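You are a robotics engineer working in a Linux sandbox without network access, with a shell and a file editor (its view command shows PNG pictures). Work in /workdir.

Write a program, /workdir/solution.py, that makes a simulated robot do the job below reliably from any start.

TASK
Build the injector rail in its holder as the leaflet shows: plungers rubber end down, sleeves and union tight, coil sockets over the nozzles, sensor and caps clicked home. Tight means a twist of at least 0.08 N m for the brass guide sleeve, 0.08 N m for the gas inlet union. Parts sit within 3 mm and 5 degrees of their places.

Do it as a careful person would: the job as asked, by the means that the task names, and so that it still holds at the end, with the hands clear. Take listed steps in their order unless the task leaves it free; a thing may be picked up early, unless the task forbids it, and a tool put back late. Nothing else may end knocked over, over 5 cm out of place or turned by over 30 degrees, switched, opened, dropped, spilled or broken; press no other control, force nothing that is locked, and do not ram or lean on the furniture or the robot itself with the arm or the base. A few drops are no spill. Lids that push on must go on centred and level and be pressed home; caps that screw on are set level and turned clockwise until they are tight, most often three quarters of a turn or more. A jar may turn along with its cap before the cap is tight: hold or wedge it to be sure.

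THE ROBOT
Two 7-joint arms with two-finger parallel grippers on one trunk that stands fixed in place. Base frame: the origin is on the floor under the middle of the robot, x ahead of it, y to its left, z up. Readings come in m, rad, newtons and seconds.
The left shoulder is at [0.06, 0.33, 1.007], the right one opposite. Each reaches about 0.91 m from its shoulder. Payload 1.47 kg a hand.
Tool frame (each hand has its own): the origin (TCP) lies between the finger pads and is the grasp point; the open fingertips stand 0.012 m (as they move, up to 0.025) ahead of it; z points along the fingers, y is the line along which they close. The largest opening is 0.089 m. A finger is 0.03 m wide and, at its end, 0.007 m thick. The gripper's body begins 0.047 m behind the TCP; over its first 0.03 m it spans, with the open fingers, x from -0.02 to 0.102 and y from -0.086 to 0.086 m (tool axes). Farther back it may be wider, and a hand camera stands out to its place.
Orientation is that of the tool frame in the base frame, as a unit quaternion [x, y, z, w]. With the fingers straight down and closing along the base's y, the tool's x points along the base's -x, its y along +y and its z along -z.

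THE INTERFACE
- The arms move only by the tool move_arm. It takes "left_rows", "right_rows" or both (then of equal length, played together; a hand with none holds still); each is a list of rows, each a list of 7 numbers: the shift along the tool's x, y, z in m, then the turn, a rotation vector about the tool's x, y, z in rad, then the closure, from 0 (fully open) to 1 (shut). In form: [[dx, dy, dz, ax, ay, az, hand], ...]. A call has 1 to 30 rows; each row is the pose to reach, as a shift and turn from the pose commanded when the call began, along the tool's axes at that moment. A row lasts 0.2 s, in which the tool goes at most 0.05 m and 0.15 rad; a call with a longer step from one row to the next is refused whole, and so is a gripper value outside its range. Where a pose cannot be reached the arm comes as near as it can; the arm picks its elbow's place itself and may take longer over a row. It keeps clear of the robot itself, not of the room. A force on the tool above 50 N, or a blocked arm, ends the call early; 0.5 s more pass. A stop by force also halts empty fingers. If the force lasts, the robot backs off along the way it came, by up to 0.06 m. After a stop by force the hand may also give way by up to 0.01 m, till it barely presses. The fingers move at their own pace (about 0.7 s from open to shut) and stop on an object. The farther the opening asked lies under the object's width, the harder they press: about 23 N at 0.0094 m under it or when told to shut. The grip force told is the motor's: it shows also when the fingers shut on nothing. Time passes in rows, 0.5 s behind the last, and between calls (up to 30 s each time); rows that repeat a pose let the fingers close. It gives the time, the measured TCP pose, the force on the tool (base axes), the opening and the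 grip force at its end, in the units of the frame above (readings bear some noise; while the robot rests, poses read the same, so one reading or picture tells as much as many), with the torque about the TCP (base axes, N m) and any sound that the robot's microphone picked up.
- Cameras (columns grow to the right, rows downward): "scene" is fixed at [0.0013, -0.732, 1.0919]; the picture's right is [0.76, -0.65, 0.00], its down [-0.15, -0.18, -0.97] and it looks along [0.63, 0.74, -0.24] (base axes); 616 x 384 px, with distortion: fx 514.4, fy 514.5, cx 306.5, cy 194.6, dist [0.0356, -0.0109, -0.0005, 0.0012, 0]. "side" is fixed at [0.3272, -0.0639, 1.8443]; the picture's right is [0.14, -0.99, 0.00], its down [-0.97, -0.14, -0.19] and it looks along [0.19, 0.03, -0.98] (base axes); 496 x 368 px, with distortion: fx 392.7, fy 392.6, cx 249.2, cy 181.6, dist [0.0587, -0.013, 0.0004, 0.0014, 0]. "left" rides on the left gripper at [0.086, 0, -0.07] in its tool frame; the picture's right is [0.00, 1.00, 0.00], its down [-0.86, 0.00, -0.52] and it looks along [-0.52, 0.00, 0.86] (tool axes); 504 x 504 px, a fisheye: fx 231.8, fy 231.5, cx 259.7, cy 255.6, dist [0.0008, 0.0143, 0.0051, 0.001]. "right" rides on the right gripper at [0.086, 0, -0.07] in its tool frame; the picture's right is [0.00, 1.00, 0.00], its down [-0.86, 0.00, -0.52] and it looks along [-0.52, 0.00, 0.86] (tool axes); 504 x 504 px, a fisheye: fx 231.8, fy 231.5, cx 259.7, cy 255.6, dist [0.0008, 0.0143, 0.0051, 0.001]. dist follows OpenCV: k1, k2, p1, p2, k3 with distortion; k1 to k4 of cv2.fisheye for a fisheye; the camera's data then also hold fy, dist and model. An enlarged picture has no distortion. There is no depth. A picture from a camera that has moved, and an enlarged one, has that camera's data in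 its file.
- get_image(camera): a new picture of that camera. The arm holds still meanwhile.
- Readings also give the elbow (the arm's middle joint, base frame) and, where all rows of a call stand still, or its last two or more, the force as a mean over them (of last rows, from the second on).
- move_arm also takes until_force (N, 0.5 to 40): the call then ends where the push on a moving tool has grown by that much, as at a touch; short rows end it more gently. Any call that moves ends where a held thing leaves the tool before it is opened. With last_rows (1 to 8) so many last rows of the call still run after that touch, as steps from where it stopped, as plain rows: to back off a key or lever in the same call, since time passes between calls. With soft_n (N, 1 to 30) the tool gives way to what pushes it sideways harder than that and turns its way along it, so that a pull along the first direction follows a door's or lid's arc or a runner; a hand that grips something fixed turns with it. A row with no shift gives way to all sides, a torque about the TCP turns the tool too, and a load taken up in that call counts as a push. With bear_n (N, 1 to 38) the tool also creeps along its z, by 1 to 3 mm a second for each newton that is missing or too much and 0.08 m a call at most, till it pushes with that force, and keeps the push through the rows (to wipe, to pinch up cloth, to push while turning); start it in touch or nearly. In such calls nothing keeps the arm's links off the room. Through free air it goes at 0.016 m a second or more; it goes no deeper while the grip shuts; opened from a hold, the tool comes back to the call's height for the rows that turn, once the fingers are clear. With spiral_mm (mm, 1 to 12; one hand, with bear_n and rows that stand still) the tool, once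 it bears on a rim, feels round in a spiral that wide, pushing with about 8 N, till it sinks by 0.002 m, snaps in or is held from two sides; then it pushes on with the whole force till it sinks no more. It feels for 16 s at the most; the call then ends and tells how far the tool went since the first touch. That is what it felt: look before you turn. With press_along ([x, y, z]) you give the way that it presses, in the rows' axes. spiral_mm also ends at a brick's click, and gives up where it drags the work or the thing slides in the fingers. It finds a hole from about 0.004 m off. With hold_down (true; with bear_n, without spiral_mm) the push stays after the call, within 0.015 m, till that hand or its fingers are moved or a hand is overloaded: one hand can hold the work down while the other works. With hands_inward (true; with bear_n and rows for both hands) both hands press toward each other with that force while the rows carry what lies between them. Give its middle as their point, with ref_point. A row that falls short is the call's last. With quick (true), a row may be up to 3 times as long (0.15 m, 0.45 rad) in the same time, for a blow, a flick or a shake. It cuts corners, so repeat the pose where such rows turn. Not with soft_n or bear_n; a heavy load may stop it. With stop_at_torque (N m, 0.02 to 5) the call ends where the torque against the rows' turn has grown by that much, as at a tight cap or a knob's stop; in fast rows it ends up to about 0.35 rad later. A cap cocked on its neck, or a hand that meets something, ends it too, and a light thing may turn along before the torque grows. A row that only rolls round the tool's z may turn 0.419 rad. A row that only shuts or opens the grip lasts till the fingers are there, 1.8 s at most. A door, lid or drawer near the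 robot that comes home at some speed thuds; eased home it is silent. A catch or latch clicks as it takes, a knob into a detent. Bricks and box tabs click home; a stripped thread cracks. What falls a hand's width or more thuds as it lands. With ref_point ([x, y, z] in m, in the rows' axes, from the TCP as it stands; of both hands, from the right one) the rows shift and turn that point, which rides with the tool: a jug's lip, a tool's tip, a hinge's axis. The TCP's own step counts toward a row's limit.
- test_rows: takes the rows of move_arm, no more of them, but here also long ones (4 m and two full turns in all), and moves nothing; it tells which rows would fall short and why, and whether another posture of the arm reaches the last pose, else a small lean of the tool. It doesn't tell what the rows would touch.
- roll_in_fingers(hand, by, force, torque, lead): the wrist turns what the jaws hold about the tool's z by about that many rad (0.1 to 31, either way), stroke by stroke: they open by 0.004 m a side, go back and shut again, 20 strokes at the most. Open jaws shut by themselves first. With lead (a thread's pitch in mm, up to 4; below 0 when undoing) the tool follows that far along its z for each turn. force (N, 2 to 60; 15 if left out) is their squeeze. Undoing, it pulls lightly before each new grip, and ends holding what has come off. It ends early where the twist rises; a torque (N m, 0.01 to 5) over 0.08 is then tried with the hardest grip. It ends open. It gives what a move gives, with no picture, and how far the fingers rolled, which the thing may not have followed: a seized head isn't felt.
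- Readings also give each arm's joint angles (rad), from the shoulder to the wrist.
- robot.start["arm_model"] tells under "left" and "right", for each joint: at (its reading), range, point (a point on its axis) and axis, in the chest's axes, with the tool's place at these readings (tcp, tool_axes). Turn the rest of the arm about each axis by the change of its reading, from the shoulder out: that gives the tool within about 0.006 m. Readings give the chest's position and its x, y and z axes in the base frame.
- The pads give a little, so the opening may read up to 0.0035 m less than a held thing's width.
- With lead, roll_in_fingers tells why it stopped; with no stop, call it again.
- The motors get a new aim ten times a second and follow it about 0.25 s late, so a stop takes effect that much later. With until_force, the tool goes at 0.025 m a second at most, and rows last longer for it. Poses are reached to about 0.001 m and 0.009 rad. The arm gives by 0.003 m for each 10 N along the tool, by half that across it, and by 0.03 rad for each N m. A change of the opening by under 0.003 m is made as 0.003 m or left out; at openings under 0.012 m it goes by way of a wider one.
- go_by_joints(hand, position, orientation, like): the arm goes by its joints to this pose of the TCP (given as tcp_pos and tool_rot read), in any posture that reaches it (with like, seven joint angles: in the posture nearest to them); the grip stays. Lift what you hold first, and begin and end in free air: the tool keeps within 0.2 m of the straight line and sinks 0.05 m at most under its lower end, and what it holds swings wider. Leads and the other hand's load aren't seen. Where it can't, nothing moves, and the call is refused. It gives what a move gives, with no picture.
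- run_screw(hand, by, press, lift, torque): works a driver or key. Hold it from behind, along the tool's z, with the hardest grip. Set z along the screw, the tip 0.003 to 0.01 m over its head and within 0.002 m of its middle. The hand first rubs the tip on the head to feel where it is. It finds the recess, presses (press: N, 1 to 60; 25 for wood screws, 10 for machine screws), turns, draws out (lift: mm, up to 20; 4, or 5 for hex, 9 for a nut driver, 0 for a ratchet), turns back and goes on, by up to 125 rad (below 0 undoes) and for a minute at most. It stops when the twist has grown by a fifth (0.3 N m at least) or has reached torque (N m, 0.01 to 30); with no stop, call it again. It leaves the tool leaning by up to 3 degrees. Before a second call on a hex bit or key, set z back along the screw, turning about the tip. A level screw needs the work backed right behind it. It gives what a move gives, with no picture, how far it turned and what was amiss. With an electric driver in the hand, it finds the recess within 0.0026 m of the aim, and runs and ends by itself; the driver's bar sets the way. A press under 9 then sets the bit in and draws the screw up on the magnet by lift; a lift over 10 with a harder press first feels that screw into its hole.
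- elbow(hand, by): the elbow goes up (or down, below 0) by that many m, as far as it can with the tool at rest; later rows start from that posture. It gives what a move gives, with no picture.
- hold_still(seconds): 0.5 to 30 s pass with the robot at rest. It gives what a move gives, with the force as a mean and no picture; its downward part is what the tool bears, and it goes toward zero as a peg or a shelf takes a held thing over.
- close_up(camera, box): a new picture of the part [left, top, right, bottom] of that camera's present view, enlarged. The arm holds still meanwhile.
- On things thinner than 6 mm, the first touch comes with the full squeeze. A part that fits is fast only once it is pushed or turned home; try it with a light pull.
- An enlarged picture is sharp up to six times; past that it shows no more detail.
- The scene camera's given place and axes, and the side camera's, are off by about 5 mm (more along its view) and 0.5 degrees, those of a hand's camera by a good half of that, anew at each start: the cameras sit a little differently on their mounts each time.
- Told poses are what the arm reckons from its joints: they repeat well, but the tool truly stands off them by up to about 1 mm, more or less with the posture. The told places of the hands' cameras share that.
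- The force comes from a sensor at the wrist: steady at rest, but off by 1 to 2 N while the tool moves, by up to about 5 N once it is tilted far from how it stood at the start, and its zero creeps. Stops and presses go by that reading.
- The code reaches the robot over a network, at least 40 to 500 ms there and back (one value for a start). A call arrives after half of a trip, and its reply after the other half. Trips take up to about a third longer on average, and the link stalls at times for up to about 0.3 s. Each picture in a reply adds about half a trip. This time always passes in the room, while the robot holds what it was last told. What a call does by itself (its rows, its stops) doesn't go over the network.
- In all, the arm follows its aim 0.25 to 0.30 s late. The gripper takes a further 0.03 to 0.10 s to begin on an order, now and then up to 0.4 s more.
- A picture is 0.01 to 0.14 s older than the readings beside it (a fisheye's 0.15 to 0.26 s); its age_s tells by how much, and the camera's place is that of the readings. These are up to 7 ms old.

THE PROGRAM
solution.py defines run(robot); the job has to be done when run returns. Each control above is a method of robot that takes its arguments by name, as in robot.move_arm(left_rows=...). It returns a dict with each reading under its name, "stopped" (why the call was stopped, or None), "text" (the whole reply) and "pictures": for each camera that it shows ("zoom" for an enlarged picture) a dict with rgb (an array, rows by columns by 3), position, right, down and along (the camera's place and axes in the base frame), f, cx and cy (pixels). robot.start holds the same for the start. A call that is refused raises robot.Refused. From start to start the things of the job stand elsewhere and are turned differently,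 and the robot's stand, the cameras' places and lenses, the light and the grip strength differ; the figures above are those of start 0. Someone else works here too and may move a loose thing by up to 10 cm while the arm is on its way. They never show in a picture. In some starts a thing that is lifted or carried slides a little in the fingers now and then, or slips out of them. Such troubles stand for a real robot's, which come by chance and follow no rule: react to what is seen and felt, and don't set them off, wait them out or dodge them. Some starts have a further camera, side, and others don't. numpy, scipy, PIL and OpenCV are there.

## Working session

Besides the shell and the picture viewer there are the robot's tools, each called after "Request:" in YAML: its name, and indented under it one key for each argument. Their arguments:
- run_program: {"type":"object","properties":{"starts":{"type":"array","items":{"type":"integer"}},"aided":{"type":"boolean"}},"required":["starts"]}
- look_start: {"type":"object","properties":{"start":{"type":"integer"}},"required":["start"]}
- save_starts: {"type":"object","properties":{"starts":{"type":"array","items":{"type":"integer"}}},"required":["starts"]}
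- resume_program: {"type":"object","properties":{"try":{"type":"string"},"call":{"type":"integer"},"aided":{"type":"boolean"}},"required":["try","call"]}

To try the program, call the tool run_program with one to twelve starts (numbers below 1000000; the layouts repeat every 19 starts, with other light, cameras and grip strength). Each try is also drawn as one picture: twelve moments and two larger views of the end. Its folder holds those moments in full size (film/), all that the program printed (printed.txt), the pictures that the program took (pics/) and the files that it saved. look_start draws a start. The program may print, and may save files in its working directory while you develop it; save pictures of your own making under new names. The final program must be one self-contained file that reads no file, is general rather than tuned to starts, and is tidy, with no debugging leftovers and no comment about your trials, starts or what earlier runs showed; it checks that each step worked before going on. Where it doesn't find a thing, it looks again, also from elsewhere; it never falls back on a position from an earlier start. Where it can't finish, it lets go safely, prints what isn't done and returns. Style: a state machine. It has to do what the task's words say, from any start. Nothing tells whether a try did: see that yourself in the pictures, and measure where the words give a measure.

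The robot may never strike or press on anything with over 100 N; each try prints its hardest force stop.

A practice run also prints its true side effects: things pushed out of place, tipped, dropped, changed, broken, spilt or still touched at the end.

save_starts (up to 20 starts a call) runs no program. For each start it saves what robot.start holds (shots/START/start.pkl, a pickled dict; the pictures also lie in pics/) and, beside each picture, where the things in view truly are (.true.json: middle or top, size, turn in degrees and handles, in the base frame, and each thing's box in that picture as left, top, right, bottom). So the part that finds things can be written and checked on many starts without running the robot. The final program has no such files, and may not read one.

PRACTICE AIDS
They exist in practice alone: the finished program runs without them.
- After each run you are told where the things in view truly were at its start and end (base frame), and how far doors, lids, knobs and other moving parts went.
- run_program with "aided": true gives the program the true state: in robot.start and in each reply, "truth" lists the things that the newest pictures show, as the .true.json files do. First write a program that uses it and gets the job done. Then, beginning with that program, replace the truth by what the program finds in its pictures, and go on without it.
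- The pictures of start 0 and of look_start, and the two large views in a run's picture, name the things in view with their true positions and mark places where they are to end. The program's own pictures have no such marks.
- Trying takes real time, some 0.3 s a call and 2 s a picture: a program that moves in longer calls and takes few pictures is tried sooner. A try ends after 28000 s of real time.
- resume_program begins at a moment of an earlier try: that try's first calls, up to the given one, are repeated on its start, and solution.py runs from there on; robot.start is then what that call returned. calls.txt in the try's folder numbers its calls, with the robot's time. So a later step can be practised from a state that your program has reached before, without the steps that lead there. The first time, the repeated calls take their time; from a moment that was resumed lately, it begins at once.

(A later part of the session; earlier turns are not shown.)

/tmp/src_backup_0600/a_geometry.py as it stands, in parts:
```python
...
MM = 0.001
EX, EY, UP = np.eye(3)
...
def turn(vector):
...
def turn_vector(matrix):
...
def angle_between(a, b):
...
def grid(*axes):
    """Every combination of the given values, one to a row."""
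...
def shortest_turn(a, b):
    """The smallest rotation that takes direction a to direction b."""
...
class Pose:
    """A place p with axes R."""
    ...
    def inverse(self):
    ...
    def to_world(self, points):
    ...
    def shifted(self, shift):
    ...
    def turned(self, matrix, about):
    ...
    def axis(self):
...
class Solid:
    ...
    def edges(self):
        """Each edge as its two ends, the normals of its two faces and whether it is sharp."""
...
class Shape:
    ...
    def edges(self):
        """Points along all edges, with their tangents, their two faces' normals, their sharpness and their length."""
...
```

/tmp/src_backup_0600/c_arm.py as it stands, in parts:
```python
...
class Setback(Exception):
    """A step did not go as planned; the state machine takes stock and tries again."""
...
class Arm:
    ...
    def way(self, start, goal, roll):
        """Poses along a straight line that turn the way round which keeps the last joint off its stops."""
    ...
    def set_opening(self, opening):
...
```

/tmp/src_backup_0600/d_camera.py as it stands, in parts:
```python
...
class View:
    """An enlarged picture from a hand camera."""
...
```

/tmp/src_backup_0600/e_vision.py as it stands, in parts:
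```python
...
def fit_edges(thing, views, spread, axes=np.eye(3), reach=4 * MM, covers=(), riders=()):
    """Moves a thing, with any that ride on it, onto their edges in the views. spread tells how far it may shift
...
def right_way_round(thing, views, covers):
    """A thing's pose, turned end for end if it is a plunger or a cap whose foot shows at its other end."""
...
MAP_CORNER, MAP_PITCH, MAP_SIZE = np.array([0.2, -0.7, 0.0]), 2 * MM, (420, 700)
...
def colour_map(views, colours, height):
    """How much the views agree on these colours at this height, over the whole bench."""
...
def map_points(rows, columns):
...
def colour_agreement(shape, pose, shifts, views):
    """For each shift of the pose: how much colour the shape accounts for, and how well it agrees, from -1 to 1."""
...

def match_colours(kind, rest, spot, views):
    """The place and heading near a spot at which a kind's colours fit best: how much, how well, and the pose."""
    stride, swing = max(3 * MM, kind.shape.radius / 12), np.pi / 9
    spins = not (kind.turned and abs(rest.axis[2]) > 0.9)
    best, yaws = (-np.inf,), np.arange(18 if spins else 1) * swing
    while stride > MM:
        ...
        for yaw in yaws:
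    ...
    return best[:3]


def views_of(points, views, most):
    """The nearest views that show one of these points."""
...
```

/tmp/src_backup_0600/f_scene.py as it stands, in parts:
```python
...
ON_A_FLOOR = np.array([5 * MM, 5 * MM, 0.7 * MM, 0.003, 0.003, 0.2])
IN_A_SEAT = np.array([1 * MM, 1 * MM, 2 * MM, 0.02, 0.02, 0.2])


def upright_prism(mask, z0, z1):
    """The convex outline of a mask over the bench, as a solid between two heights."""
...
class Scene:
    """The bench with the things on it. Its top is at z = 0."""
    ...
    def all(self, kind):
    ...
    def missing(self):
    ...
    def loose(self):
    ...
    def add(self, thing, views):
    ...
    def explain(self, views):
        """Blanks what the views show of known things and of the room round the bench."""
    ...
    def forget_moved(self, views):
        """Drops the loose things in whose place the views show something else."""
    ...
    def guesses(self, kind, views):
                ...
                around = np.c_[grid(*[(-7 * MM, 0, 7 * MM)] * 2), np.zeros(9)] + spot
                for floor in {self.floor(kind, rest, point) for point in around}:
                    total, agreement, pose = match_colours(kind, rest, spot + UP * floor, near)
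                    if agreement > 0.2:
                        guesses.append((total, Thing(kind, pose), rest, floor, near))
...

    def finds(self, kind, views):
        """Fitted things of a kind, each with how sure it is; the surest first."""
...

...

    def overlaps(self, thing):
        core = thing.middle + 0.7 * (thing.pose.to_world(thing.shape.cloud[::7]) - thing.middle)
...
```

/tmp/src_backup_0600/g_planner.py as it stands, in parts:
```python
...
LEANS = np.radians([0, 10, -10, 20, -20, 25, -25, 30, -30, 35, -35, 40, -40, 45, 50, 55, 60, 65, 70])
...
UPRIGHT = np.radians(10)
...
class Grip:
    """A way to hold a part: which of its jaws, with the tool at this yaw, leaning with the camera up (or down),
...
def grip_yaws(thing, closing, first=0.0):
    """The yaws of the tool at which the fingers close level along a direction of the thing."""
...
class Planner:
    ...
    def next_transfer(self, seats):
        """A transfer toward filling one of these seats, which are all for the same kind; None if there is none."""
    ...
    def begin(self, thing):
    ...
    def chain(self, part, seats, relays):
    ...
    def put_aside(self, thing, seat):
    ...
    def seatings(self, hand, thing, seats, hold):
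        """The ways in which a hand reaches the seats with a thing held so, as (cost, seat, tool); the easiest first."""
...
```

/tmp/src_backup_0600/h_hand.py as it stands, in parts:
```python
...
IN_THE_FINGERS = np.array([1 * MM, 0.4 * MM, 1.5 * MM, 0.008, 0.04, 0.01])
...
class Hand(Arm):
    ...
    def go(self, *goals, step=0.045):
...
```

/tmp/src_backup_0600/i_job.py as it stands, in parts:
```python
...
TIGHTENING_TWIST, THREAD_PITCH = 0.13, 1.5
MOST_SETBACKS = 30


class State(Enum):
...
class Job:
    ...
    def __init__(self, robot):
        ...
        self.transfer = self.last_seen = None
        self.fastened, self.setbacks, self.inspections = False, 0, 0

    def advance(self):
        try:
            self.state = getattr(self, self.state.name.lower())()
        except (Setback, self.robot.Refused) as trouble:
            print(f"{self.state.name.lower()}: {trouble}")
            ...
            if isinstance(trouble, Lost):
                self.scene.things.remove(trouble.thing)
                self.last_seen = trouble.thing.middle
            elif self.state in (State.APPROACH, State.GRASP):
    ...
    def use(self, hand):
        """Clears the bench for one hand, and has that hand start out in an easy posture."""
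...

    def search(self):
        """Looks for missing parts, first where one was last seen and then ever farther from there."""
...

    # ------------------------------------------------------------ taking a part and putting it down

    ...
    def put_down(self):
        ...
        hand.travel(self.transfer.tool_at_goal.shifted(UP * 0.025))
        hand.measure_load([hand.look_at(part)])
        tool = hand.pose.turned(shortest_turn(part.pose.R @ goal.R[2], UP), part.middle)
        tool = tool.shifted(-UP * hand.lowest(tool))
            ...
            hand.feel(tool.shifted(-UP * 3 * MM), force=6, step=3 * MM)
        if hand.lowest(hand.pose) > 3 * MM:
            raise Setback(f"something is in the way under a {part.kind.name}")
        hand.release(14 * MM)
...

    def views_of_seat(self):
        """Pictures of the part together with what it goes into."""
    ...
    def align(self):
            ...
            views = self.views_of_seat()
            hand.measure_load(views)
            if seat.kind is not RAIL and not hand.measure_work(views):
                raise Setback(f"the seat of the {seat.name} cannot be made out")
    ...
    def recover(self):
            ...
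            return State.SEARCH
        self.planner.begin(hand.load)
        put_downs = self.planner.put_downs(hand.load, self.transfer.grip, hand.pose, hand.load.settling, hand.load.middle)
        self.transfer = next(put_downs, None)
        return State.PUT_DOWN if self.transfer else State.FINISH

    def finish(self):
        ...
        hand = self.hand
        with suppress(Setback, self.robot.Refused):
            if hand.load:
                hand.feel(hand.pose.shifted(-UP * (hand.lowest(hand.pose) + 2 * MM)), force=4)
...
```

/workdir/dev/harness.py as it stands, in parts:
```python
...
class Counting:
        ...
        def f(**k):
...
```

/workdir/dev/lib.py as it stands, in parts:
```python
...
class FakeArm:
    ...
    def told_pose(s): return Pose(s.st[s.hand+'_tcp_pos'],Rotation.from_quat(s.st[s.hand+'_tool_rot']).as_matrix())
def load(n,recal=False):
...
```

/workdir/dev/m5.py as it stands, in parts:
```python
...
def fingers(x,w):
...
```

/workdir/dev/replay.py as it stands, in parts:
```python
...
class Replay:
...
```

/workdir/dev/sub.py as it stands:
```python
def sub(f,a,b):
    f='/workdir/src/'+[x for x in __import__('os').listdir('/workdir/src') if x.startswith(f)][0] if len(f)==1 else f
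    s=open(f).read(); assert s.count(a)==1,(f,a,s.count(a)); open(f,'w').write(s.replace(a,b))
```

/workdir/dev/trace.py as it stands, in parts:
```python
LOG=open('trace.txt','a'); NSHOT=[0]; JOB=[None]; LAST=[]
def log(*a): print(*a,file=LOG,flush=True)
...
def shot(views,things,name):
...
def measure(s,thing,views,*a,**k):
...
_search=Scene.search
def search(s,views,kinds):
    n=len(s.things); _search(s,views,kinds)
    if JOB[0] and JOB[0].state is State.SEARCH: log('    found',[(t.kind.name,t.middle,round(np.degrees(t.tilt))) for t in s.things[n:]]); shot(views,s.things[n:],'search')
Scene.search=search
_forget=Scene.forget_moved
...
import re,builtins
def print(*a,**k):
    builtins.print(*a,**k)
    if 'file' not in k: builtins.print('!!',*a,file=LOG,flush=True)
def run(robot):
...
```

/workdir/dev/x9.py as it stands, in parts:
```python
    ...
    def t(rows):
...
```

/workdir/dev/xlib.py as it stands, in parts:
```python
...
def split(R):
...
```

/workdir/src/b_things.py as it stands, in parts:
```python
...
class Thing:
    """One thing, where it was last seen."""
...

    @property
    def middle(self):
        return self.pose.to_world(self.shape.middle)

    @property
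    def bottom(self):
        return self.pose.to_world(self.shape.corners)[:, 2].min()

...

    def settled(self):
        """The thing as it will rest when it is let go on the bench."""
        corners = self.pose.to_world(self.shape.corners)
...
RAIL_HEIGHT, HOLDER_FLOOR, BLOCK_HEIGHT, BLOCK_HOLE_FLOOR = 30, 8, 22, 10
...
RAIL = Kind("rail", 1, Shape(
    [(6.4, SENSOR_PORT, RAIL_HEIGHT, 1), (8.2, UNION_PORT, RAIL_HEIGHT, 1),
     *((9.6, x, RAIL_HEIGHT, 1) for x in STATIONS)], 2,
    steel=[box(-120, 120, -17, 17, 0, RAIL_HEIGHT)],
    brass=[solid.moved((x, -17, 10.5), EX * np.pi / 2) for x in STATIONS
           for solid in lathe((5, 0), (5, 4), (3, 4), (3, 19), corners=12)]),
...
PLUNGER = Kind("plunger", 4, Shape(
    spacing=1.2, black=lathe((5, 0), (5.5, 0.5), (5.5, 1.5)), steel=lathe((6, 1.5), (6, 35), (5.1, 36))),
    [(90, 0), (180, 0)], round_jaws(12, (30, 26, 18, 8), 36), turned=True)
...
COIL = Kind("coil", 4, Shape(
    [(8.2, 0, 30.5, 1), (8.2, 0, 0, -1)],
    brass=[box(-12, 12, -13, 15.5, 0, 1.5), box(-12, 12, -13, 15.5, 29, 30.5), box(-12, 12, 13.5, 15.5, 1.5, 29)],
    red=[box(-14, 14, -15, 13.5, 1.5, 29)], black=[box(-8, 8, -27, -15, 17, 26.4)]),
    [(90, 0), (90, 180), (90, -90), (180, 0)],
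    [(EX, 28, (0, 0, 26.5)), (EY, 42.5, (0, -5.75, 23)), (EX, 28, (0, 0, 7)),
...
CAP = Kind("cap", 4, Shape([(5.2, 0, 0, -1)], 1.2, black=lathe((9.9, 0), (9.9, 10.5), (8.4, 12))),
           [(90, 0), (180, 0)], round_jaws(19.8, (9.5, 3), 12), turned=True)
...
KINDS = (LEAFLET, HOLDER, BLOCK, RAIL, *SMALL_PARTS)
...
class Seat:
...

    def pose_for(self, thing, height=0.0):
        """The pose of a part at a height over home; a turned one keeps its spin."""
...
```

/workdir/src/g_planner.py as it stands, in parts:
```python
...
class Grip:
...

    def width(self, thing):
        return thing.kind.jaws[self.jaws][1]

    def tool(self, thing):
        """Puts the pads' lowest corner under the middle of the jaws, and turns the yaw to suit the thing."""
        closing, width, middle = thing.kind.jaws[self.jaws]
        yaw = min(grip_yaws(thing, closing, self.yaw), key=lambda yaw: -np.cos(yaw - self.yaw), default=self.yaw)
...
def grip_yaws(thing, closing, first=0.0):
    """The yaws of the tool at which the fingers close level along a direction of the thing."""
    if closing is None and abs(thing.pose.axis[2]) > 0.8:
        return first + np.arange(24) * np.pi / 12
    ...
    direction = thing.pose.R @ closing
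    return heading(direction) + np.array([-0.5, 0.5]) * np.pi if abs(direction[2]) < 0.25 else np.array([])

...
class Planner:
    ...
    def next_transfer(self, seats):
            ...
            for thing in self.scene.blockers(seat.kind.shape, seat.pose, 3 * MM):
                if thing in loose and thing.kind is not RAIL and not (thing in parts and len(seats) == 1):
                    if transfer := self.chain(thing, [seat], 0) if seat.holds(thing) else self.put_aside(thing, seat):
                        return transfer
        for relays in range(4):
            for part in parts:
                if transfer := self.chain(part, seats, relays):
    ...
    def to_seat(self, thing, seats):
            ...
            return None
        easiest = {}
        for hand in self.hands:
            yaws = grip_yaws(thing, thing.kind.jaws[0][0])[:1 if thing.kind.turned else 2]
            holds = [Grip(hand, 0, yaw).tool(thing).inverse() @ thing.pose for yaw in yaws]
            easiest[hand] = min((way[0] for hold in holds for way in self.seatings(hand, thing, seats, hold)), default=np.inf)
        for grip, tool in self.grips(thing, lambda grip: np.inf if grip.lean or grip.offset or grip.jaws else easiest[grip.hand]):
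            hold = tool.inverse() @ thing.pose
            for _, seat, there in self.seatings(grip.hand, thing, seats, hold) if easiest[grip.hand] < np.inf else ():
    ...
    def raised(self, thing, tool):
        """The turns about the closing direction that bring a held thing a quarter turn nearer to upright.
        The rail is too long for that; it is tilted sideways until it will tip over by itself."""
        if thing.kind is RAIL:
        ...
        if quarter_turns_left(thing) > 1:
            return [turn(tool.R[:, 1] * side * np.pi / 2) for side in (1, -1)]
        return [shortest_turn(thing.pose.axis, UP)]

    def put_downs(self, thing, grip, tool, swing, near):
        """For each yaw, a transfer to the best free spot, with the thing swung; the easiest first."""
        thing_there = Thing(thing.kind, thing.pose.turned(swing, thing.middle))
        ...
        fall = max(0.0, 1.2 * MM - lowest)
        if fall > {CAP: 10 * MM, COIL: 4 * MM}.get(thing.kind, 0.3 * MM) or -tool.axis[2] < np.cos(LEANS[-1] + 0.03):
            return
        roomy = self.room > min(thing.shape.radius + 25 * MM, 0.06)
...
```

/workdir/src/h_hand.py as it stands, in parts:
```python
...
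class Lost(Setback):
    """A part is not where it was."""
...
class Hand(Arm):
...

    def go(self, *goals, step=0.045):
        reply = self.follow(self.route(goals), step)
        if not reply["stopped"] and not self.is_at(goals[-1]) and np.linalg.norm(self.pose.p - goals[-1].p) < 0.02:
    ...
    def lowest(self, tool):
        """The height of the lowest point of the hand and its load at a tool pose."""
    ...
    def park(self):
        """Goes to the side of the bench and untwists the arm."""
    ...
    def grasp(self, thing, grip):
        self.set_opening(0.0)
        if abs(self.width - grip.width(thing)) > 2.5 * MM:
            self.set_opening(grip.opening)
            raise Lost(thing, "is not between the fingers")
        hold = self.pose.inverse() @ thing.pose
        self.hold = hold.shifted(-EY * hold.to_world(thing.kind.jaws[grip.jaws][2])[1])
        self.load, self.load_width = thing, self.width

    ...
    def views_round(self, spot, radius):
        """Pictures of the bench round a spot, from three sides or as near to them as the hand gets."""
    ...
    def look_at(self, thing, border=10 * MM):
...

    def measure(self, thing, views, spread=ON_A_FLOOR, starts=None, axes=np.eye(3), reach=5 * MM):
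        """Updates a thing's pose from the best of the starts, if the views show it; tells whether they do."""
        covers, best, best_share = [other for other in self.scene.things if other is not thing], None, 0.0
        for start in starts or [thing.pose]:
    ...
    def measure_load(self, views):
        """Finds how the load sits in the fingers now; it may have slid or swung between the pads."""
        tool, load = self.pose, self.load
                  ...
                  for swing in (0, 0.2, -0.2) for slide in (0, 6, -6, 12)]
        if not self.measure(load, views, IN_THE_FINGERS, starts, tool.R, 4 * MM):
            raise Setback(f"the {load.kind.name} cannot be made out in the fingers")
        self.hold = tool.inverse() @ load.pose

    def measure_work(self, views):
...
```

View /workdir/pics/t.png

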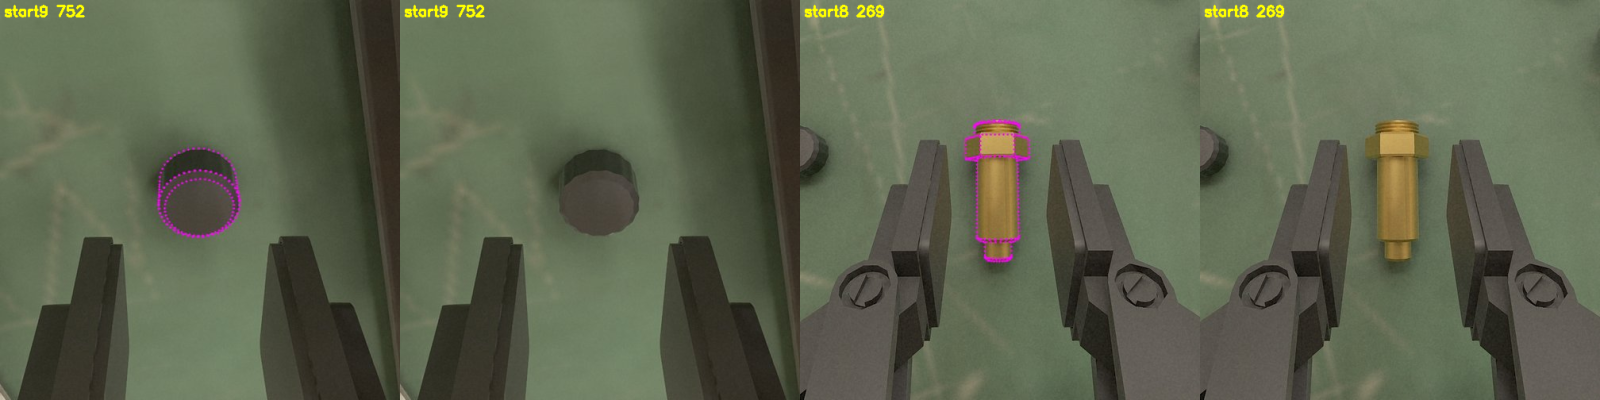

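```bash
cd /workdir && python - <<'E'
exec(open('dev/sub.py').read())
# ---- things
sub('b','''    def settled(self):
        """The thing as it will rest''','''    @property
    def askew(self):
        """Whether it leans on something instead of resting freely."""
        return np.linalg.norm(turn_vector(self.settling)) > np.radians(2.5)

    def settled(self):
        """The thing as it will rest''')
sub('b','''    def pose_for(self, thing, height=0.0):''','''    @property
    def covered(self):
        """Whether a later part is home over this seat."""
        return any(seat.part and seat.offset.p[0] == self.offset.p[0] and seat.offset.p[2] > self.offset.p[2]
                   for seat in self.scene.seats)

    def pose_for(self, thing, height=0.0):''')
# ---- vision
s=open('src/e_vision.py').read()
a=s.index('def match_colours'); b=s.index('def views_of')
s=s[:a]+'''def match_colours(shape, starts, views, free=False):
    """From the best of the starts, moves a shape until its colours fit best: level, or freely in all ways.
    Gives how much colour it accounts for, how well it agrees, and its pose."""
    stride, swing, best = max(3 * MM, shape.radius / 12), np.pi / 18 * (1 + free), (-np.inf,)
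    steps = grid(*[(-1, 0, 1)] * 3) if free else grid(np.arange(-2, 3), np.arange(-2, 3), [0])
    turns = np.vstack([np.zeros(3), np.eye(3), -np.eye(3)]) if free else np.outer((0, -1, 1) if len(starts) > 1 else [0], UP)
    while stride > MM:
        before = best[0]
        for pose in starts:
            total, agreement = colour_agreement(shape, pose, steps * stride, views)
            i = np.argmax(total)
            if total[i] > best[0] + 1e-6:
                best = total[i], agreement[i], pose.shifted(steps[i] * stride)
        if best[0] < before + 0.02 * abs(best[0]) + 1:
            stride, swing = stride / 2, swing / 2
        starts = [best[2].turned(turn(axis * swing), best[2].to_world(shape.middle)) for axis in turns]
    return best


'''+s[b:]
open('src/e_vision.py','w').write(s)
# ---- scene
sub('f','''IN_A_SEAT = np.array([1 * MM, 1 * MM, 2 * MM, 0.02, 0.02, 0.2])
''','''IN_A_SEAT = np.array([1 * MM, 1 * MM, 2 * MM, 0.02, 0.02, 0.2])
IN_ANY_POSE = np.array([4 * MM, 4 * MM, 4 * MM, 0.15, 0.15, 0.2])
LIKELY, SURE = 0.2, 0.4
''')
sub('f','''                for floor in {self.floor(kind, rest, point) for point in around}:
                    total, agreement, pose = match_colours(kind, rest, spot + UP * floor, near)
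''','''                yaws = [0.0] if kind.turned and abs(rest.axis[2]) > 0.9 else np.arange(18) * np.pi / 9
                for floor in {self.floor(kind, rest, point) for point in around}:
                    starts = [Pose(spot + UP * floor, turn(UP * yaw)) @ rest for yaw in yaws]
                    total, agreement, pose = match_colours(kind.shape, starts, near)
''')
s=open('src/f_scene.py').read()
a=s.index('    def finds(self'); b=s.index('    def overlaps')
s=s[:a]+'''    def fitted(self, guess, views, spread):
        """How sure it is that the views show a guess, and the guess moved onto its edges."""
        thing, share = fit_edges(guess, views[:5], spread, reach=7 * MM + guess.shape.radius / 60, covers=self.things)
        agreement = colour_agreement(thing.shape, thing.pose, np.zeros((1, 3)), views)[1][0]
        return share * max(agreement, 0) ** 0.5, thing

    def finds_at_rest(self, kind, views):
        """Fitted things of a kind that rest on something level, each with how sure it is."""
        finds = []
        for total, guess, rest, floor, near in self.guesses(kind, views):
            if any(sureness > 0.3 and total < 0.75 * other_total and np.linalg.norm(other.middle - guess.middle) < 0.015
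                   for sureness, other, other_total in finds):
                continue
            ways = 1 if kind.turned and abs(rest.axis[2]) > 0.9 else 4 if kind is COIL else 2
            for _ in range(ways):
                guess.pose = guess.pose.turned(turn(UP * 2 * np.pi / ways), guess.middle)
                sureness, thing = self.fitted(guess, near, ON_A_FLOOR)
                if abs(self.floor(kind, rest, thing.middle) - floor) < MM:
                    finds.append((sureness, thing, total))
        return [find[:2] for find in finds]

    def finds_anyhow(self, kind, views):
        """Fitted things of a kind in any pose and at any height, for a part that has fallen onto something."""
        shape, heights = kind.shape, np.arange(6, 95, 8) * MM
        width = np.ptp(shape.corners, axis=0).min() / MAP_PITCH / 3
        maps = np.array([cv2.GaussianBlur(colour_map(views, set(shape.colours), height), (0, 0), width)
                         for height in heights])
        layer, row, column = np.unravel_index(np.argmax(maps), maps.shape)
        if maps.max() < 0.15:
            return []
        spot = map_points([row], [column])[0]
        coloured = map_points(*np.nonzero(maps[layer] > 0.6 * maps.max()))
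        for _ in range(4):
            spot = coloured[np.linalg.norm(coloured - spot, axis=1) < shape.radius].mean(0)
        spot[2] = heights[layer] - (RAIL_HEIGHT / 2 * MM if kind is RAIL else 0)
        angles = grid(np.arange(12) * 30, np.arange(5) * 45, [0] if kind.turned else np.arange(4) * 90)
        turns = Rotation.from_euler("ZYZ", angles[(angles[:, 1] % 180 > 0) | (angles[:, 2] == 0)], True).as_matrix()
        starts = [Pose(spot - axes @ shape.middle, axes) for axes in turns]
        shifts = grid(*[(-5 * MM, 0, 5 * MM)] * 3)
        starts.sort(key=lambda start: -colour_agreement(shape, start, shifts, views)[0].max())
        finds = [self.fitted(Thing(kind, match_colours(shape, [start], views, free=True)[2]), views, IN_ANY_POSE)
                 for start in starts[:24]]
        finds = [self.fitted(thing, views, IN_ANY_POSE) for _, thing in sorted(finds, key=lambda find: -find[0])[:5]]
        return [(0.9 * sureness, thing) for sureness, thing in finds if thing.bottom > -2 * MM]

    def search(self, views, kinds, least=LIKELY):
        """Adds the missing things of these kinds that the explained views show at least so surely.
        Gives the places of finds that are less sure."""
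        doubts = []
        for kind in (kind for kind in kinds if kind in self.missing()):
            finds = self.finds_at_rest(kind, views)
            if least > LIKELY and not any(sureness > 0.55 for sureness, _ in finds):
                finds += self.finds_anyhow(kind, views)
            for sureness, thing in sorted(finds, key=lambda find: -find[0]):
                if sureness > least and kind in self.missing() and not self.overlaps(thing):
                    thing.pose = right_way_round(thing, views_of(thing.middle[None], views, 6), self.things)
                    self.add(thing, views)
                elif sureness > LIKELY / 2:
                    doubts.append(thing.middle)
        return doubts

    def search_seats(self, views):
        """Adds missing parts that have fallen into an open seat of theirs."""
        first_open = next((seat.kind for seat in self.seats if not seat.part), None)
        for seat in self.seats:
            if (seat.kind is first_open and seat.kind in self.missing() and not seat.part
                    and not any(seat.holds(thing) for thing in self.loose())):
                spins = np.arange(18) * np.pi / 9 if seat.kind is COIL else [0.0]
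                guesses = [Thing(seat.kind, seat.pose @ Pose(UP * height, turn(UP * spin)))
                           for height in np.linspace(seat.slack, seat.depth - 2 * MM, 4) for spin in spins]
                thing, share = max((fit_edges(guess, views, IN_A_SEAT * (1, 1, 1, 4, 4, 1), covers=self.things)
                                    for guess in guesses), key=lambda fit: fit[1])
                if share > 0.55:
                    self.add(thing, views)

'''+s[b:]
open('src/f_scene.py','w').write(s)
# ---- planner
sub('g','''    def width(self, thing):
        return thing.kind.jaws[self.jaws][1]
''','''    def width(self, thing):
        """What the fingers have to span, which is more where the thing is askew."""
        closing, width, _ = thing.kind.jaws[self.jaws]
        slope = 0.0 if closing is None else abs(thing.pose.R[2] @ closing)
        return width + max(slope - 0.12, 0) * 30 * MM
''')
sub('g','''    if closing is None and abs(thing.pose.axis[2]) > 0.8:''','''    if closing is None and abs(thing.pose.axis[2]) > np.cos(UPRIGHT):''')
sub('g','''if abs(direction[2]) < 0.25 else''','''if abs(direction[2]) < 0.6 else''')
sub('g','''        for relays in range(4):
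            for part in parts:''','''        parts = [part for part in parts if not any(seat.covered and seat.holds(part) for seat in seats)]
        for relays in range(4):
            for part in parts:''')
sub('g','''                if thing in loose and thing.kind is not RAIL and not (thing in parts and len(seats) == 1):
                    if transfer := self.chain(thing, [seat], 0) if seat.holds(thing) else self.put_aside(thing, seat):
                        return transfer''','''                if seat.holds(thing) and (transfer := self.chain(thing, [seat], 0)):
                    return transfer
                in_the_way = thing in loose and thing.kind is not RAIL and not (thing in parts and len(seats) == 1)
                if in_the_way and not seat.covered and (transfer := self.put_aside(thing, seat)):
                    return transfer''')
sub('g','''        easiest = {}
        for hand in self.hands:
            yaws = grip_yaws(thing, thing.kind.jaws[0][0])[:1 if thing.kind.turned else 2]
            holds = [Grip(hand, 0, yaw).tool(thing).inverse() @ thing.pose for yaw in yaws]
            easiest[hand] = min((way[0] for hold in holds for way in self.seatings(hand, thing, seats, hold)), default=np.inf)
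        for grip, tool in self.grips(thing, lambda grip: np.inf if grip.lean or grip.offset or grip.jaws else easiest[grip.hand]):
''','''        easiest, usable = {}, range(2 if thing.kind is COIL and seats[0].holds(thing) else 1)
        for hand in self.hands:
            grips = [Grip(hand, jaws, yaw) for jaws in usable for yaw in grip_yaws(thing, thing.kind.jaws[jaws][0])]
            holds = [grip.tool(thing).inverse() @ thing.pose for grip in grips[:1 if thing.kind.turned else None]]
            costs = [way[0] for hold in holds for way in self.seatings(hand, thing, seats, hold)]
            easiest[hand] = min(costs, default=np.inf)

        def penalty(grip):
            return np.inf if grip.lean or grip.offset or grip.jaws not in usable else easiest[grip.hand]

        for grip, tool in self.grips(thing, penalty):
''')
sub('g','''        The rail is too long for that; it is tilted sideways until it will tip over by itself."""''','''        The rail, and a plunger on its head, are only tilted until they will tip over by themselves."""''')
sub('g','''            return [turn(tool.R[:, 1] * side * np.pi / 2) for side in (1, -1)]''','''            return [turn(tool.R[:, 1] * side * (0.3 if thing.kind is PLUNGER else 0.5) * np.pi) for side in (1, -1)]''')
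sub('g','''    def put_downs(self, thing, grip, tool, swing, near):
        """For each yaw, a transfer to the best free spot, with the thing swung; the easiest first."""''','''    def put_downs(self, thing, grip, tool, swing, near, anyhow=False):
        """For each yaw, a transfer to the best free spot, with the thing swung; the easiest first.
        Unless it is to go down anyhow, it must not fall far from the fingers."""''')
sub('g','''        if fall > {CAP: 10 * MM, COIL: 4 * MM}.get(thing.kind, 0.3 * MM) or -tool.axis[2] < np.cos(LEANS[-1] + 0.03):
            return''','''        too_far = fall > {CAP: 10 * MM, COIL: 4 * MM}.get(thing.kind, 0.3 * MM)
        if (too_far or -tool.axis[2] < np.cos(LEANS[-1] + 0.03)) and not anyhow:
            return''')
# ---- hand
sub('h','''    def go(self, *goals, step=0.045):
        reply''','''    def go(self, *goals):
        step = 0.03 if self.load else 0.045
        reply''')
sub('h','''        self.set_opening(0.0)
        if abs(self.width - grip.width(thing)) > 2.5 * MM:
            self.set_opening(grip.opening)
            raise Lost(thing, "is not between the fingers")
        hold = self.pose.inverse() @ thing.pose
        self.hold = hold.shifted(-EY * hold.to_world(thing.kind.jaws[grip.jaws][2])[1])
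''','''        """Shuts the fingers, which centre the thing and square it if it was askew."""
        closing, width, middle = thing.kind.jaws[grip.jaws]
        self.set_opening(0.0)
        if not width - 2.5 * MM < self.width < grip.width(thing) + (8 if thing.askew else 2.5) * MM:
            self.set_opening(grip.opening)
            raise Lost(thing, "is not between the fingers")
        hold = self.pose.inverse() @ thing.pose
        if thing.askew and self.width < width + 2.5 * MM:
            across = EY - hold.axis * hold.axis[1] if closing is None else hold.R @ closing
            hold = hold.turned(shortest_turn(across, EY * np.sign(across[1])), hold.to_world(middle))
        self.hold = hold.shifted(-EY * hold.to_world(middle)[1])
''')
sub('h','''    def measure(self, thing, views, spread=ON_A_FLOOR, starts=None, axes=np.eye(3), reach=5 * MM):
        """Updates a thing's pose from the best of the starts, if the views show it; tells whether they do."""
''','''    def measure(self, thing, views, spread=None, starts=None, axes=np.eye(3), reach=5 * MM):
        """Updates a thing's pose from the best of the starts, if the views show it; tells whether they do."""
        if spread is None:
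            spread = IN_ANY_POSE / 2 if thing.askew else ON_A_FLOOR
''')
sub('h','''        """Finds how the load sits in the fingers now; it may have slid or swung between the pads."""''','''        """Finds how the load sits in the fingers, where it may have slid or swung; tells whether it is seen."""''')
sub('h','''        if not self.measure(load, views, IN_THE_FINGERS, starts, tool.R, 4 * MM):
            raise Setback(f"the {load.kind.name} cannot be made out in the fingers")
        self.hold = tool.inverse() @ load.pose
''','''        seen = self.measure(load, views, IN_THE_FINGERS, starts, tool.R, 4 * MM)
        self.hold = tool.inverse() @ load.pose
        return seen
''')
# ---- job
sub('i','''MOST_SETBACKS = 30
''','''MOST_SETBACKS, MOST_TRANSFERS, MOST_SWEEPS = 40, 130, 3
TROUBLES = (Setback, ArithmeticError, LookupError, ValueError, cv2.error)
''')
sub('i','''        self.fastened, self.setbacks, self.inspections = False, 0, 0

    def advance(self):
        try:
            self.state = getattr(self, self.state.name.lower())()
        except (Setback, self.robot.Refused) as trouble:''','''        self.fastened = False
        self.setbacks = self.transfers = self.sweeps = self.inspections = 0

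    def advance(self):
        """Runs the present state. After a setback the job recovers, unless there have been too many."""
        try:
            self.state = getattr(self, self.state.name.lower())()
        except (*TROUBLES, self.robot.Refused) as trouble:''')
sub('i','''                self.scene.things.remove(trouble.thing)
''','''                self.scene.things = [thing for thing in self.scene.things if thing is not trouble.thing]
''')
s=open('src/i_job.py').read()
a=s.index('    def search(self)'); b=s.index('    # ------------------------------------------------------------ taking a part')
s=s[:a]+'''    def look_round(self, spot, border):
        """Looks for the missing parts round a spot, and gives the places of doubtful finds."""
        scene = self.scene
        self.use(min(self.hands, key=lambda hand: np.linalg.norm(spot - hand.shoulder) - 0.1 * (hand is self.hand)))
        self.hand.closure = 0.0
        views = self.hand.views_round(spot, max(kind.shape.radius for kind in scene.missing()) + border)
        if not views:
            return []
        scene.forget_moved(views)
        scene.explain(views)
        scene.search_seats(views)
        return scene.search(views, KINDS, SURE - 0.06 * self.sweeps)

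    def search(self):
        """Looks for missing parts, first where one was last seen and then ever farther from there.
        A doubtful find gets a closer look."""
        if self.sweeps >= MOST_SWEEPS:
            return State.PLAN
        spots = grid((0.42, 0.6, 0.78), np.arange(-0.45, 0.46, 0.18), [0.0]) + 0.04 * self.sweeps * (-1) ** self.sweeps * EY
        examined = []
        for spot in [self.last_seen * (1, 1, 0), *sorted(spots, key=lambda spot: np.linalg.norm(spot - self.last_seen))]:
            for doubt in self.look_round(spot, 0.12)[:3] if self.scene.missing() else ():
                if self.scene.missing() and all(np.linalg.norm(doubt - other) > 0.03 for other in examined):
                    examined.append(doubt)
                    self.look_round(doubt, 0.04)
        if not self.scene.missing():
            return State.PLAN
        self.sweeps += 1
        return State.SEARCH

    def plan(self):
        """Chooses the next transfer for the first step of the leaflet that is not done."""
        seats = [seat for seat in self.scene.seats if not seat.part]
        if not seats:
            return State.INSPECT
        self.transfers += 1
        self.transfer = self.planner.next_transfer([seat for seat in seats if seat.kind is seats[0].kind])
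        if self.transfers < MOST_TRANSFERS and self.transfer:
            return State.APPROACH
        if self.transfers < MOST_TRANSFERS and self.planner.banned:
            self.planner.banned.clear()
            return State.PLAN
        print(f"There is no way to bring a {seats[0].kind.name} to its seat.")
        return State.FINISH

'''+s[b:]
open('src/i_job.py','w').write(s)
sub('i','''        hand.measure_load([hand.look_at(part)])
        tool = hand.pose.turned(''','''        seen = hand.measure_load([hand.look_at(part)])
        tool = hand.pose.turned(''')
sub('i','''        if hand.lowest(hand.pose) > 3 * MM:
            raise''','''        if seen and hand.lowest(hand.pose) > 3 * MM:
            raise''')
sub('i','''            hand.measure_load(views)
            if seat.kind''','''            self.check_load(views)
            if seat.kind''')
sub('i','''            hand.measure_load([hand.look_at(part)])
            left =''','''            self.check_load([hand.look_at(part)])
            left =''')
sub('i','''    def views_of_seat(self):''','''    def check_load(self, views):
        if not self.hand.measure_load(views):
            raise Setback(f"the {self.hand.load.kind.name} cannot be made out in the fingers")

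    def views_of_seat(self):''')
sub('i','''        self.planner.begin(hand.load)
        put_downs = self.planner.put_downs(hand.load, self.transfer.grip, hand.pose, hand.load.settling, hand.load.middle)
        self.transfer = next(put_downs, None)
        return State.PUT_DOWN if self.transfer else State.FINISH
''','''        self.planner.begin(load := hand.load)
        for swing, anyhow in ((load.settling, False), (np.eye(3), True)):
            for self.transfer in self.planner.put_downs(load, self.transfer.grip, hand.pose, swing, load.middle, anyhow):
                return State.PUT_DOWN
        return State.FINISH
''')
sub('i','''        with suppress(Setback, self.robot.Refused):
            if hand.load:''','''        with suppress(*TROUBLES, self.robot.Refused):
            if hand.load:''')
sub('i','''        with suppress(Setback, self.robot.Refused):
            hand.park()''','''        with suppress(*TROUBLES, self.robot.Refused):
            hand.park()''')
E
sed -i 's/^def search(s,views,kinds):/def search(s,views,kinds,*a):/; s/n=len(s.things); _search(s,views,kinds)/n=len(s.things); d=_search(s,views,kinds,*a)/' dev/trace.py && python - <<'E'
s=open('/workdir/dev/trace.py').read()
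s=s.replace("""for t in s.things[n:]]); shot(views,s.things[n:],'search')
""","""for t in s.things[n:]],'doubts',d[:2] if s.missing() else ''); shot(views,s.things[n:],'search')
    return d
_anyhow=Scene.finds_anyhow
def anyhow(s,kind,views):
    r=_anyhow(s,kind,views)
    if r: b=max(r,key=lambda f:f[0]); log('    anyhow %.2f'%b[0],b[1].middle,round(np.degrees(b[1].tilt)))
    return r
Scene.finds_anyhow=anyhow
_seats=Scene.search_seats
def seats(s,views):
    n=len(s.things); _seats(s,views)
    if len(s.things)>n: log('    found in seat',[(t.kind.name,t.middle,round(np.degrees(t.tilt))) for t in s.things[n:]]); shot(views,s.things[n:],'inseat')
Scene.search_seats=seats
""")
s=s.replace("def print(*a,**k):","def print(*a,**k):\n    e=__import__('sys').exc_info()[1]\n    if e is not None and not isinstance(e,Setback): builtins.print('EXC',__import__('traceback').format_exc()[-900:],file=LOG,flush=True)")
open('/workdir/dev/trace.py','w').write(s)
E
cat dev/t4.py; cat dev/pk.py; dev/b.sh
```

```text
exec(open('/workdir/dev/lib.py').read())
TN={'injector rail':RAIL,'injector plunger':PLUNGER,'injector coil':COIL,'brass guide sleeve':SLEEVE,'coil retaining cap':CAP}
def run(n,verbose):
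    V=load(n); t=time.time(); S=Scene(); S.outline_bench(V); S.find_leaflet(V); S.explain(V); S.search(V,KINDS[1:4]); S.outline_clutter(V); S.search(V,SMALL_PARTS); t=time.time()-t
    bad=[]
    for T in truth(n):
        k=TN[T['name']]; c=np.array(T['centre'])-[0,0,.74]; mid=lambda x:x.pose.to_world((x.shape.corners.min(0)+x.shape.corners.max(0))/2); th=min(S.all(k),key=lambda x:np.linalg.norm(mid(x)-c),default=None)
        if th is None: bad.append((k.name,'none')); continue
        e=np.linalg.norm(mid(th)-c)*1000; ey=0
        if k in(RAIL,COIL): ey=(np.degrees(heading(th.pose.R[:,0]))-T['yaw']+180)%360-180
        if k is SLEEVE or k is PLUNGER and 1<th.tilt<2: ey=(np.degrees(heading(th.pose.axis))-T['yaw']+180)%360-180
        if e>2.5 or abs(ey)>4: bad.append((k.name,c,round(float(e),1),round(ey)))
    print(n,'t %.0f'%t,[k.name for k in S.missing()],bad,end='')
    print(' tilts',*[x.kind.name[:3]+str(round(np.degrees(x.tilt))) for x in S.things if x.kind in(CAP,COIL,PLUNGER,RAIL) and x.tilt>.2],'clutter',sum(x.kind.name=='clutter' for x in S.things),end='')
    print()
    pickle.dump(([(x.kind.name,x.pose.p,x.pose.R,x.shape.corners) for x in S.things],S.bench.corners),open(f'/workdir/data/s{n}/scene.pkl','wb'))
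    return V,S
if __name__=='__main__':
    ns=eval(sys.argv[1])
    for n in ns: V,S=run(n,len(ns)==1)
    if len(ns)==1: mont([draw(V[i],S.things) for i in (1,2,3,4,14,15,16,17)],4,size=480)
import pickle,sys,types,os,io,time
_KN={id(k):k.name for k in KINDS}; _SN={id(k.shape):k.name for k in KINDS}; _K={k.name:k for k in KINDS}
def dump(obj,path):
    m=sys.modules.get(__name__)
    if m is None or getattr(m,'Pose',None) is not Pose:
        m=types.ModuleType(__name__); m.__dict__.update(globals()); sys.modules[__name__]=m
    class P(pickle.Pickler):
        def persistent_id(s,o):
            if id(o) in _KN: return 'K'+_KN[id(o)]
            if id(o) in _SN: return 'S'+_SN[id(o)]
            if type(o).__name__=='Counting': return 'R'
            if isinstance(o,dict) and 'rgb' in o and 'along' in o: return 'N'
            if o is UP: return 'U'
    with open(path,'wb') as f: P(f).dump(obj)
def undump(path,robot=None):
    class U(pickle.Unpickler):
        def persistent_load(s,i): return _K[i[1:]] if i[0]=='K' else _K[i[1:]].shape if i[0]=='S' else robot if i=='R' else UP if i=='U' else None
        def find_class(s,mod,name):
            if not mod.startswith(('numpy','scipy','builtins','collections','_codecs','copyreg','functools')) and name.split('.')[0] in globals():
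                o=globals()[name.split('.')[0]]
                for p in name.split('.')[1:]: o=getattr(o,p)
                return o
            return super().find_class(mod,name)
    return U(open(path,'rb')).load()
def bright(rgb): return (255*(rgb/255.)**0.7).astype(np.uint8)
def draw(v,things,scale=1):
    im=cv2.resize(bright(v.rgb),None,fx=scale,fy=scale,interpolation=cv2.INTER_CUBIC)
    for t in things:
        P=t.pose.to_world(t.shape.edges_seen(t.pose.to_local(v.pose.p))[0])
        for u in (v.project(P)+0.5)*scale-0.5:
            if np.abs(u).max()<5000: cv2.circle(im,tuple(int(a) for a in np.round(u*4)),3,(255,0,255),-1,cv2.LINE_AA,2)
    return im
built 2263
```

```bash
cd /workdir && python - <<'E'
exec(open('dev/sub.py').read())
sub('i','''        if self.sweeps >= MOST_SWEEPS:
            return State.PLAN
        spots = grid((0.42, 0.6, 0.78), np.arange(-0.45, 0.46, 0.18), [0.0]) + 0.04 * self.sweeps * (-1) ** self.sweeps * EY
        examined = []
        for spot in [self.last_seen * (1, 1, 0), *sorted(spots, key=lambda spot: np.linalg.norm(spot - self.last_seen))]:
''','''        spots = SEARCH_SPOTS + SWEEP_SHIFTS[self.sweeps] if self.sweeps < len(SWEEP_SHIFTS) else []
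        spots, examined = sorted(spots, key=lambda spot: np.linalg.norm(spot - self.last_seen)), []
        for spot in [self.last_seen * (1, 1, 0), *spots]:
''')
sub('i','''        if not self.scene.missing():
            return State.PLAN
        self.sweeps += 1''','''        if not self.scene.missing() or not spots:
            return State.PLAN
        self.sweeps += 1''')
sub('i','''MOST_SETBACKS, MOST_TRANSFERS, MOST_SWEEPS = 40, 130, 3
''','''MOST_SETBACKS, MOST_TRANSFERS = 40, 130
SEARCH_SPOTS = grid((0.42, 0.6, 0.78), np.arange(-0.45, 0.46, 0.18), [0.0])
SWEEP_SHIFTS = ((0, 0, 0), (0.07, 0.09, 0), (-0.05, -0.09, 0))
''')
E
cat > dev/t11.py <<'E'
# force finds_anyhow on recorded search views
exec(open('/workdir/dev/lib.py').read())
def views_at(run,ck,calls=None):
    R=Replay(run,ck); job=R.job; V=[]
    for c in calls or [c for c in sorted(R.pics) if c>ck][:3]:
        prev=max(k for k in R.replies if k<c and 'left_tcp_pos' in R.replies[k]); job.hands[0].readings.update(R.replies[prev])
        p=json.load(open(R.pics[c])); p['rgb']=cv2.imread(R.pics[c][:-4]+'png')[...,::-1].copy()
        h=min(job.hands,key=lambda h:np.linalg.norm(h.told_pose().p-p['position'])); V.append(View(p,h.eye))
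    return job,V
if __name__=='__main__':
  for run in sys.argv[1:]:
    for l in open(glob.glob('/workdir/runs/'+run)[0]+'/trace.txt'):
        if l.startswith('SEARCH'):
            ck=int(l.split()[2]); job,V=views_at(run,ck); S=job.scene
            if not S.missing(): continue
            k=S.missing()[0]; S.explain(V); a=max(S.finds_at_rest(k,V),key=lambda f:f[0],default=None); t=time.time(); b=max(S.finds_anyhow(k,V),key=lambda f:f[0],default=None); t=time.time()-t
            f=lambda x:'%.2f %s %d'%(x[0],x[1].middle,np.degrees(x[1].tilt)) if x else None
            print(run,ck,k.name,f(a),'|',f(b),'t%.0f'%t,'d %.1f mm %.0f deg'%(np.linalg.norm(a[1].middle-b[1].middle)/MM,np.degrees(angle_between(a[1].pose.axis,b[1].pose.axis))) if a and b else '',flush=True)
E
(timeout 560 python dev/t11.py 028_start16 > /tmp/a.txt 2>&1 & timeout 560 python dev/t11.py 028_start9 028_start13 > /tmp/b.txt 2>&1; wait); cat /tmp/a.txt /tmp/b.txt | cut -c5-170
```

```text
start16 71 rail 0.68 [ 0.53 -0.07  0.01] 0 | 0.61 [ 0.53 -0.07  0.01] 0 t7 d 0.0 mm 0 deg
start16 129 rail 0.68 [ 0.52 -0.05  0.02] 0 | 0.61 [ 0.52 -0.05  0.02] 0 t6 d 0.0 mm 0 deg
start16 161 rail 0.73 [ 0.58 -0.05  0.02] 0 | 0.67 [ 0.58 -0.05  0.02] 0 t7 d 0.1 mm 1 deg
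start16 196 rail 0.69 [ 0.58 -0.05  0.01] 0 | 0.63 [ 0.58 -0.05  0.01] 0 t6 d 0.0 mm 0 deg
start16 261 plunger 0.62 [0.76 0.21 0.03] 0 | 0.57 [0.76 0.21 0.03] 2 t2 d 0.5 mm 2 deg
start16 316 plunger 0.39 [ 0.6  -0.09  0.01] 89 | 0.36 [ 0.6  -0.09  0.01] 89 t3 d 0.0 mm 0 deg
start16 400 plunger 0.54 [ 0.48 -0.02  0.02] 0 | 0.50 [ 0.48 -0.02  0.02] 3 t3 d 1.0 mm 4 deg
start16 491 sleeve 0.56 [ 0.6  -0.12  0.01] 95 | 0.51 [ 0.6  -0.12  0.01] 94 t4 d 0.1 mm 1 deg
start16 507 sleeve 0.60 [ 0.6  -0.13  0.01] 95 | 0.55 [ 0.6  -0.13  0.01] 97 t4 d 0.3 mm 2 deg
start16 526 sleeve 0.47 [ 0.59 -0.11  0.01] 95 | 0.49 [ 0.59 -0.11  0.01] 94 t4 d 0.2 mm 1 deg
start16 628 sleeve 0.58 [ 0.61 -0.41  0.01] 95 | 0.55 [ 0.61 -0.41  0.01] 93 t4 d 0.5 mm 2 deg
start16 672 sleeve 0.56 [ 0.48 -0.04  0.02] 0 | 0.51 [ 0.48 -0.04  0.02] 0 t3 d 0.4 mm 0 deg
start16 895 coil 0.55 [0.54 0.13 0.02] 0 | 0.50 [0.54 0.13 0.02] 0 t5 d 0.1 mm 0 deg
start16 913 coil 0.55 [0.52 0.15 0.01] 89 | 0.50 [0.52 0.15 0.01] 90 t4 d 0.1 mm 0 deg
start16 956 coil 0.14 [ 0.77 -0.1   0.02] 0 | 0.38 [ 0.77 -0.09  0.02] 56 t7 d 7.2 mm 57 deg
start16 1054 coil 0.56 [0.51 0.16 0.01] 89 | 0.51 [0.51 0.16 0.01] 89 t4 d 0.2 mm 1 deg
start16 1110 coil 0.15 [ 0.77 -0.1   0.02] 0 | 0.36 [ 0.77 -0.09  0.02] 55 t6 d 6.8 mm 56 deg
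start9 71 rail 0.64 [0.48 0.13 0.02] 0 | 0.58 [0.48 0.13 0.01] 0 t7 d 0.2 mm 1 deg
start9 96 rail 0.70 [0.48 0.13 0.02] 0 | 0.63 [0.48 0.13 0.02] 0 t7 d 0.1 mm 0 deg
start9 118 rail 0.65 [0.48 0.13 0.02] 0 | 0.66 [0.48 0.13 0.02] 1 t7 d 0.8 mm 1 deg
start9 200 plunger 0.61 [0.72 0.38 0.03] 0 | 0.55 [0.73 0.38 0.03] 2 t3 d 0.5 mm 2 deg
start9 298 sleeve 0.28 [ 0.47 -0.1   0.01] 95 | 0.50 [ 0.46 -0.1   0.01] 97 t3 d 7.5 mm 2 deg
start9 319 sleeve 0.60 [ 0.46 -0.1   0.01] 95 | 0.54 [ 0.46 -0.1   0.01] 95 t4 d 0.2 mm 0 deg
start9 353 sleeve 0.49 [0.48 0.   0.02] 0 | 0.46 [0.48 0.   0.02] 0 t3 d 0.2 mm 0 deg
start9 394 sleeve 0.56 [ 0.47 -0.03  0.01] 95 | 0.52 [ 0.47 -0.03  0.01] 93 t4 d 0.4 mm 2 deg
start9 471 sleeve 0.48 [0.48 0.02 0.02] 0 | 0.45 [0.48 0.02 0.02] 0 t3 d 0.2 mm 0 deg
start9 620 coil 0.61 [0.59 0.27 0.02] 0 | 0.56 [0.59 0.27 0.02] 0 t4 d 0.1 mm 1 deg
start9 680 coil 0.55 [0.55 0.49 0.02] 0 | 0.50 [0.55 0.49 0.02] 0 t4 d 0.1 mm 0 deg
start9 698 coil 0.62 [0.56 0.49 0.02] 0 | 0.56 [0.56 0.49 0.02] 0 t5 d 0.1 mm 1 deg
start9 719 coil 0.64 [0.58 0.49 0.02] 0 | 0.58 [0.58 0.49 0.02] 0 t5 d 0.0 mm 0 deg
start9 785 cap 0.44 [0.59 0.   0.01] 0 | 0.40 [0.59 0.   0.01] 1 t4 d 0.1 mm 2 deg
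start9 807 cap 0.58 [ 0.61 -0.2   0.01] 0 | 0.52 [ 0.61 -0.2   0.01] 0 t3 d 0.1 mm 0 deg
start13 71 rail 0.71 [0.48 0.02 0.02] 0 | 0.64 [0.48 0.02 0.02] 0 t7 d 0.0 mm 0 deg
start13 95 rail 0.69 [0.48 0.03 0.02] 0 | 0.63 [0.48 0.03 0.02] 0 t8 d 0.1 mm 0 deg
start13 115 rail 0.68 [0.48 0.03 0.02] 0 | 0.61 [0.48 0.03 0.02] 0 t7 d 0.1 mm 0 deg
start13 161 plunger 0.59 [0.77 0.16 0.01] 90 | 0.54 [0.77 0.16 0.01] 90 t3 d 0.3 mm 1 deg
start13 290 sleeve 0.63 [ 0.59 -0.21  0.01] 95 | 0.58 [ 0.59 -0.21  0.01] 96 t4 d 0.2 mm 1 deg
start13 343 sleeve 0.54 [ 0.51 -0.18  0.01] 95 | 0.51 [ 0.51 -0.18  0.01] 92 t4 d 0.8 mm 3 deg
start13 465 sensor 0.58 [0.61 0.21 0.04] 0 | 0.53 [0.61 0.21 0.04] 0 t3 d 0.1 mm 0 deg
start13 483 sensor 0.61 [0.61 0.21 0.04] 0 | 0.55 [0.61 0.21 0.04] 0 t3 d 0.0 mm 0 deg
start13 634 coil 0.51 [0.42 0.03 0.01] 90 | 0.47 [0.42 0.03 0.01] 91 t4 d 0.4 mm 1 deg
start13 761 cap 0.52 [0.47 0.   0.01] 0 | 0.47 [0.47 0.   0.01] 1 t3 d 0.1 mm 2 deg
```

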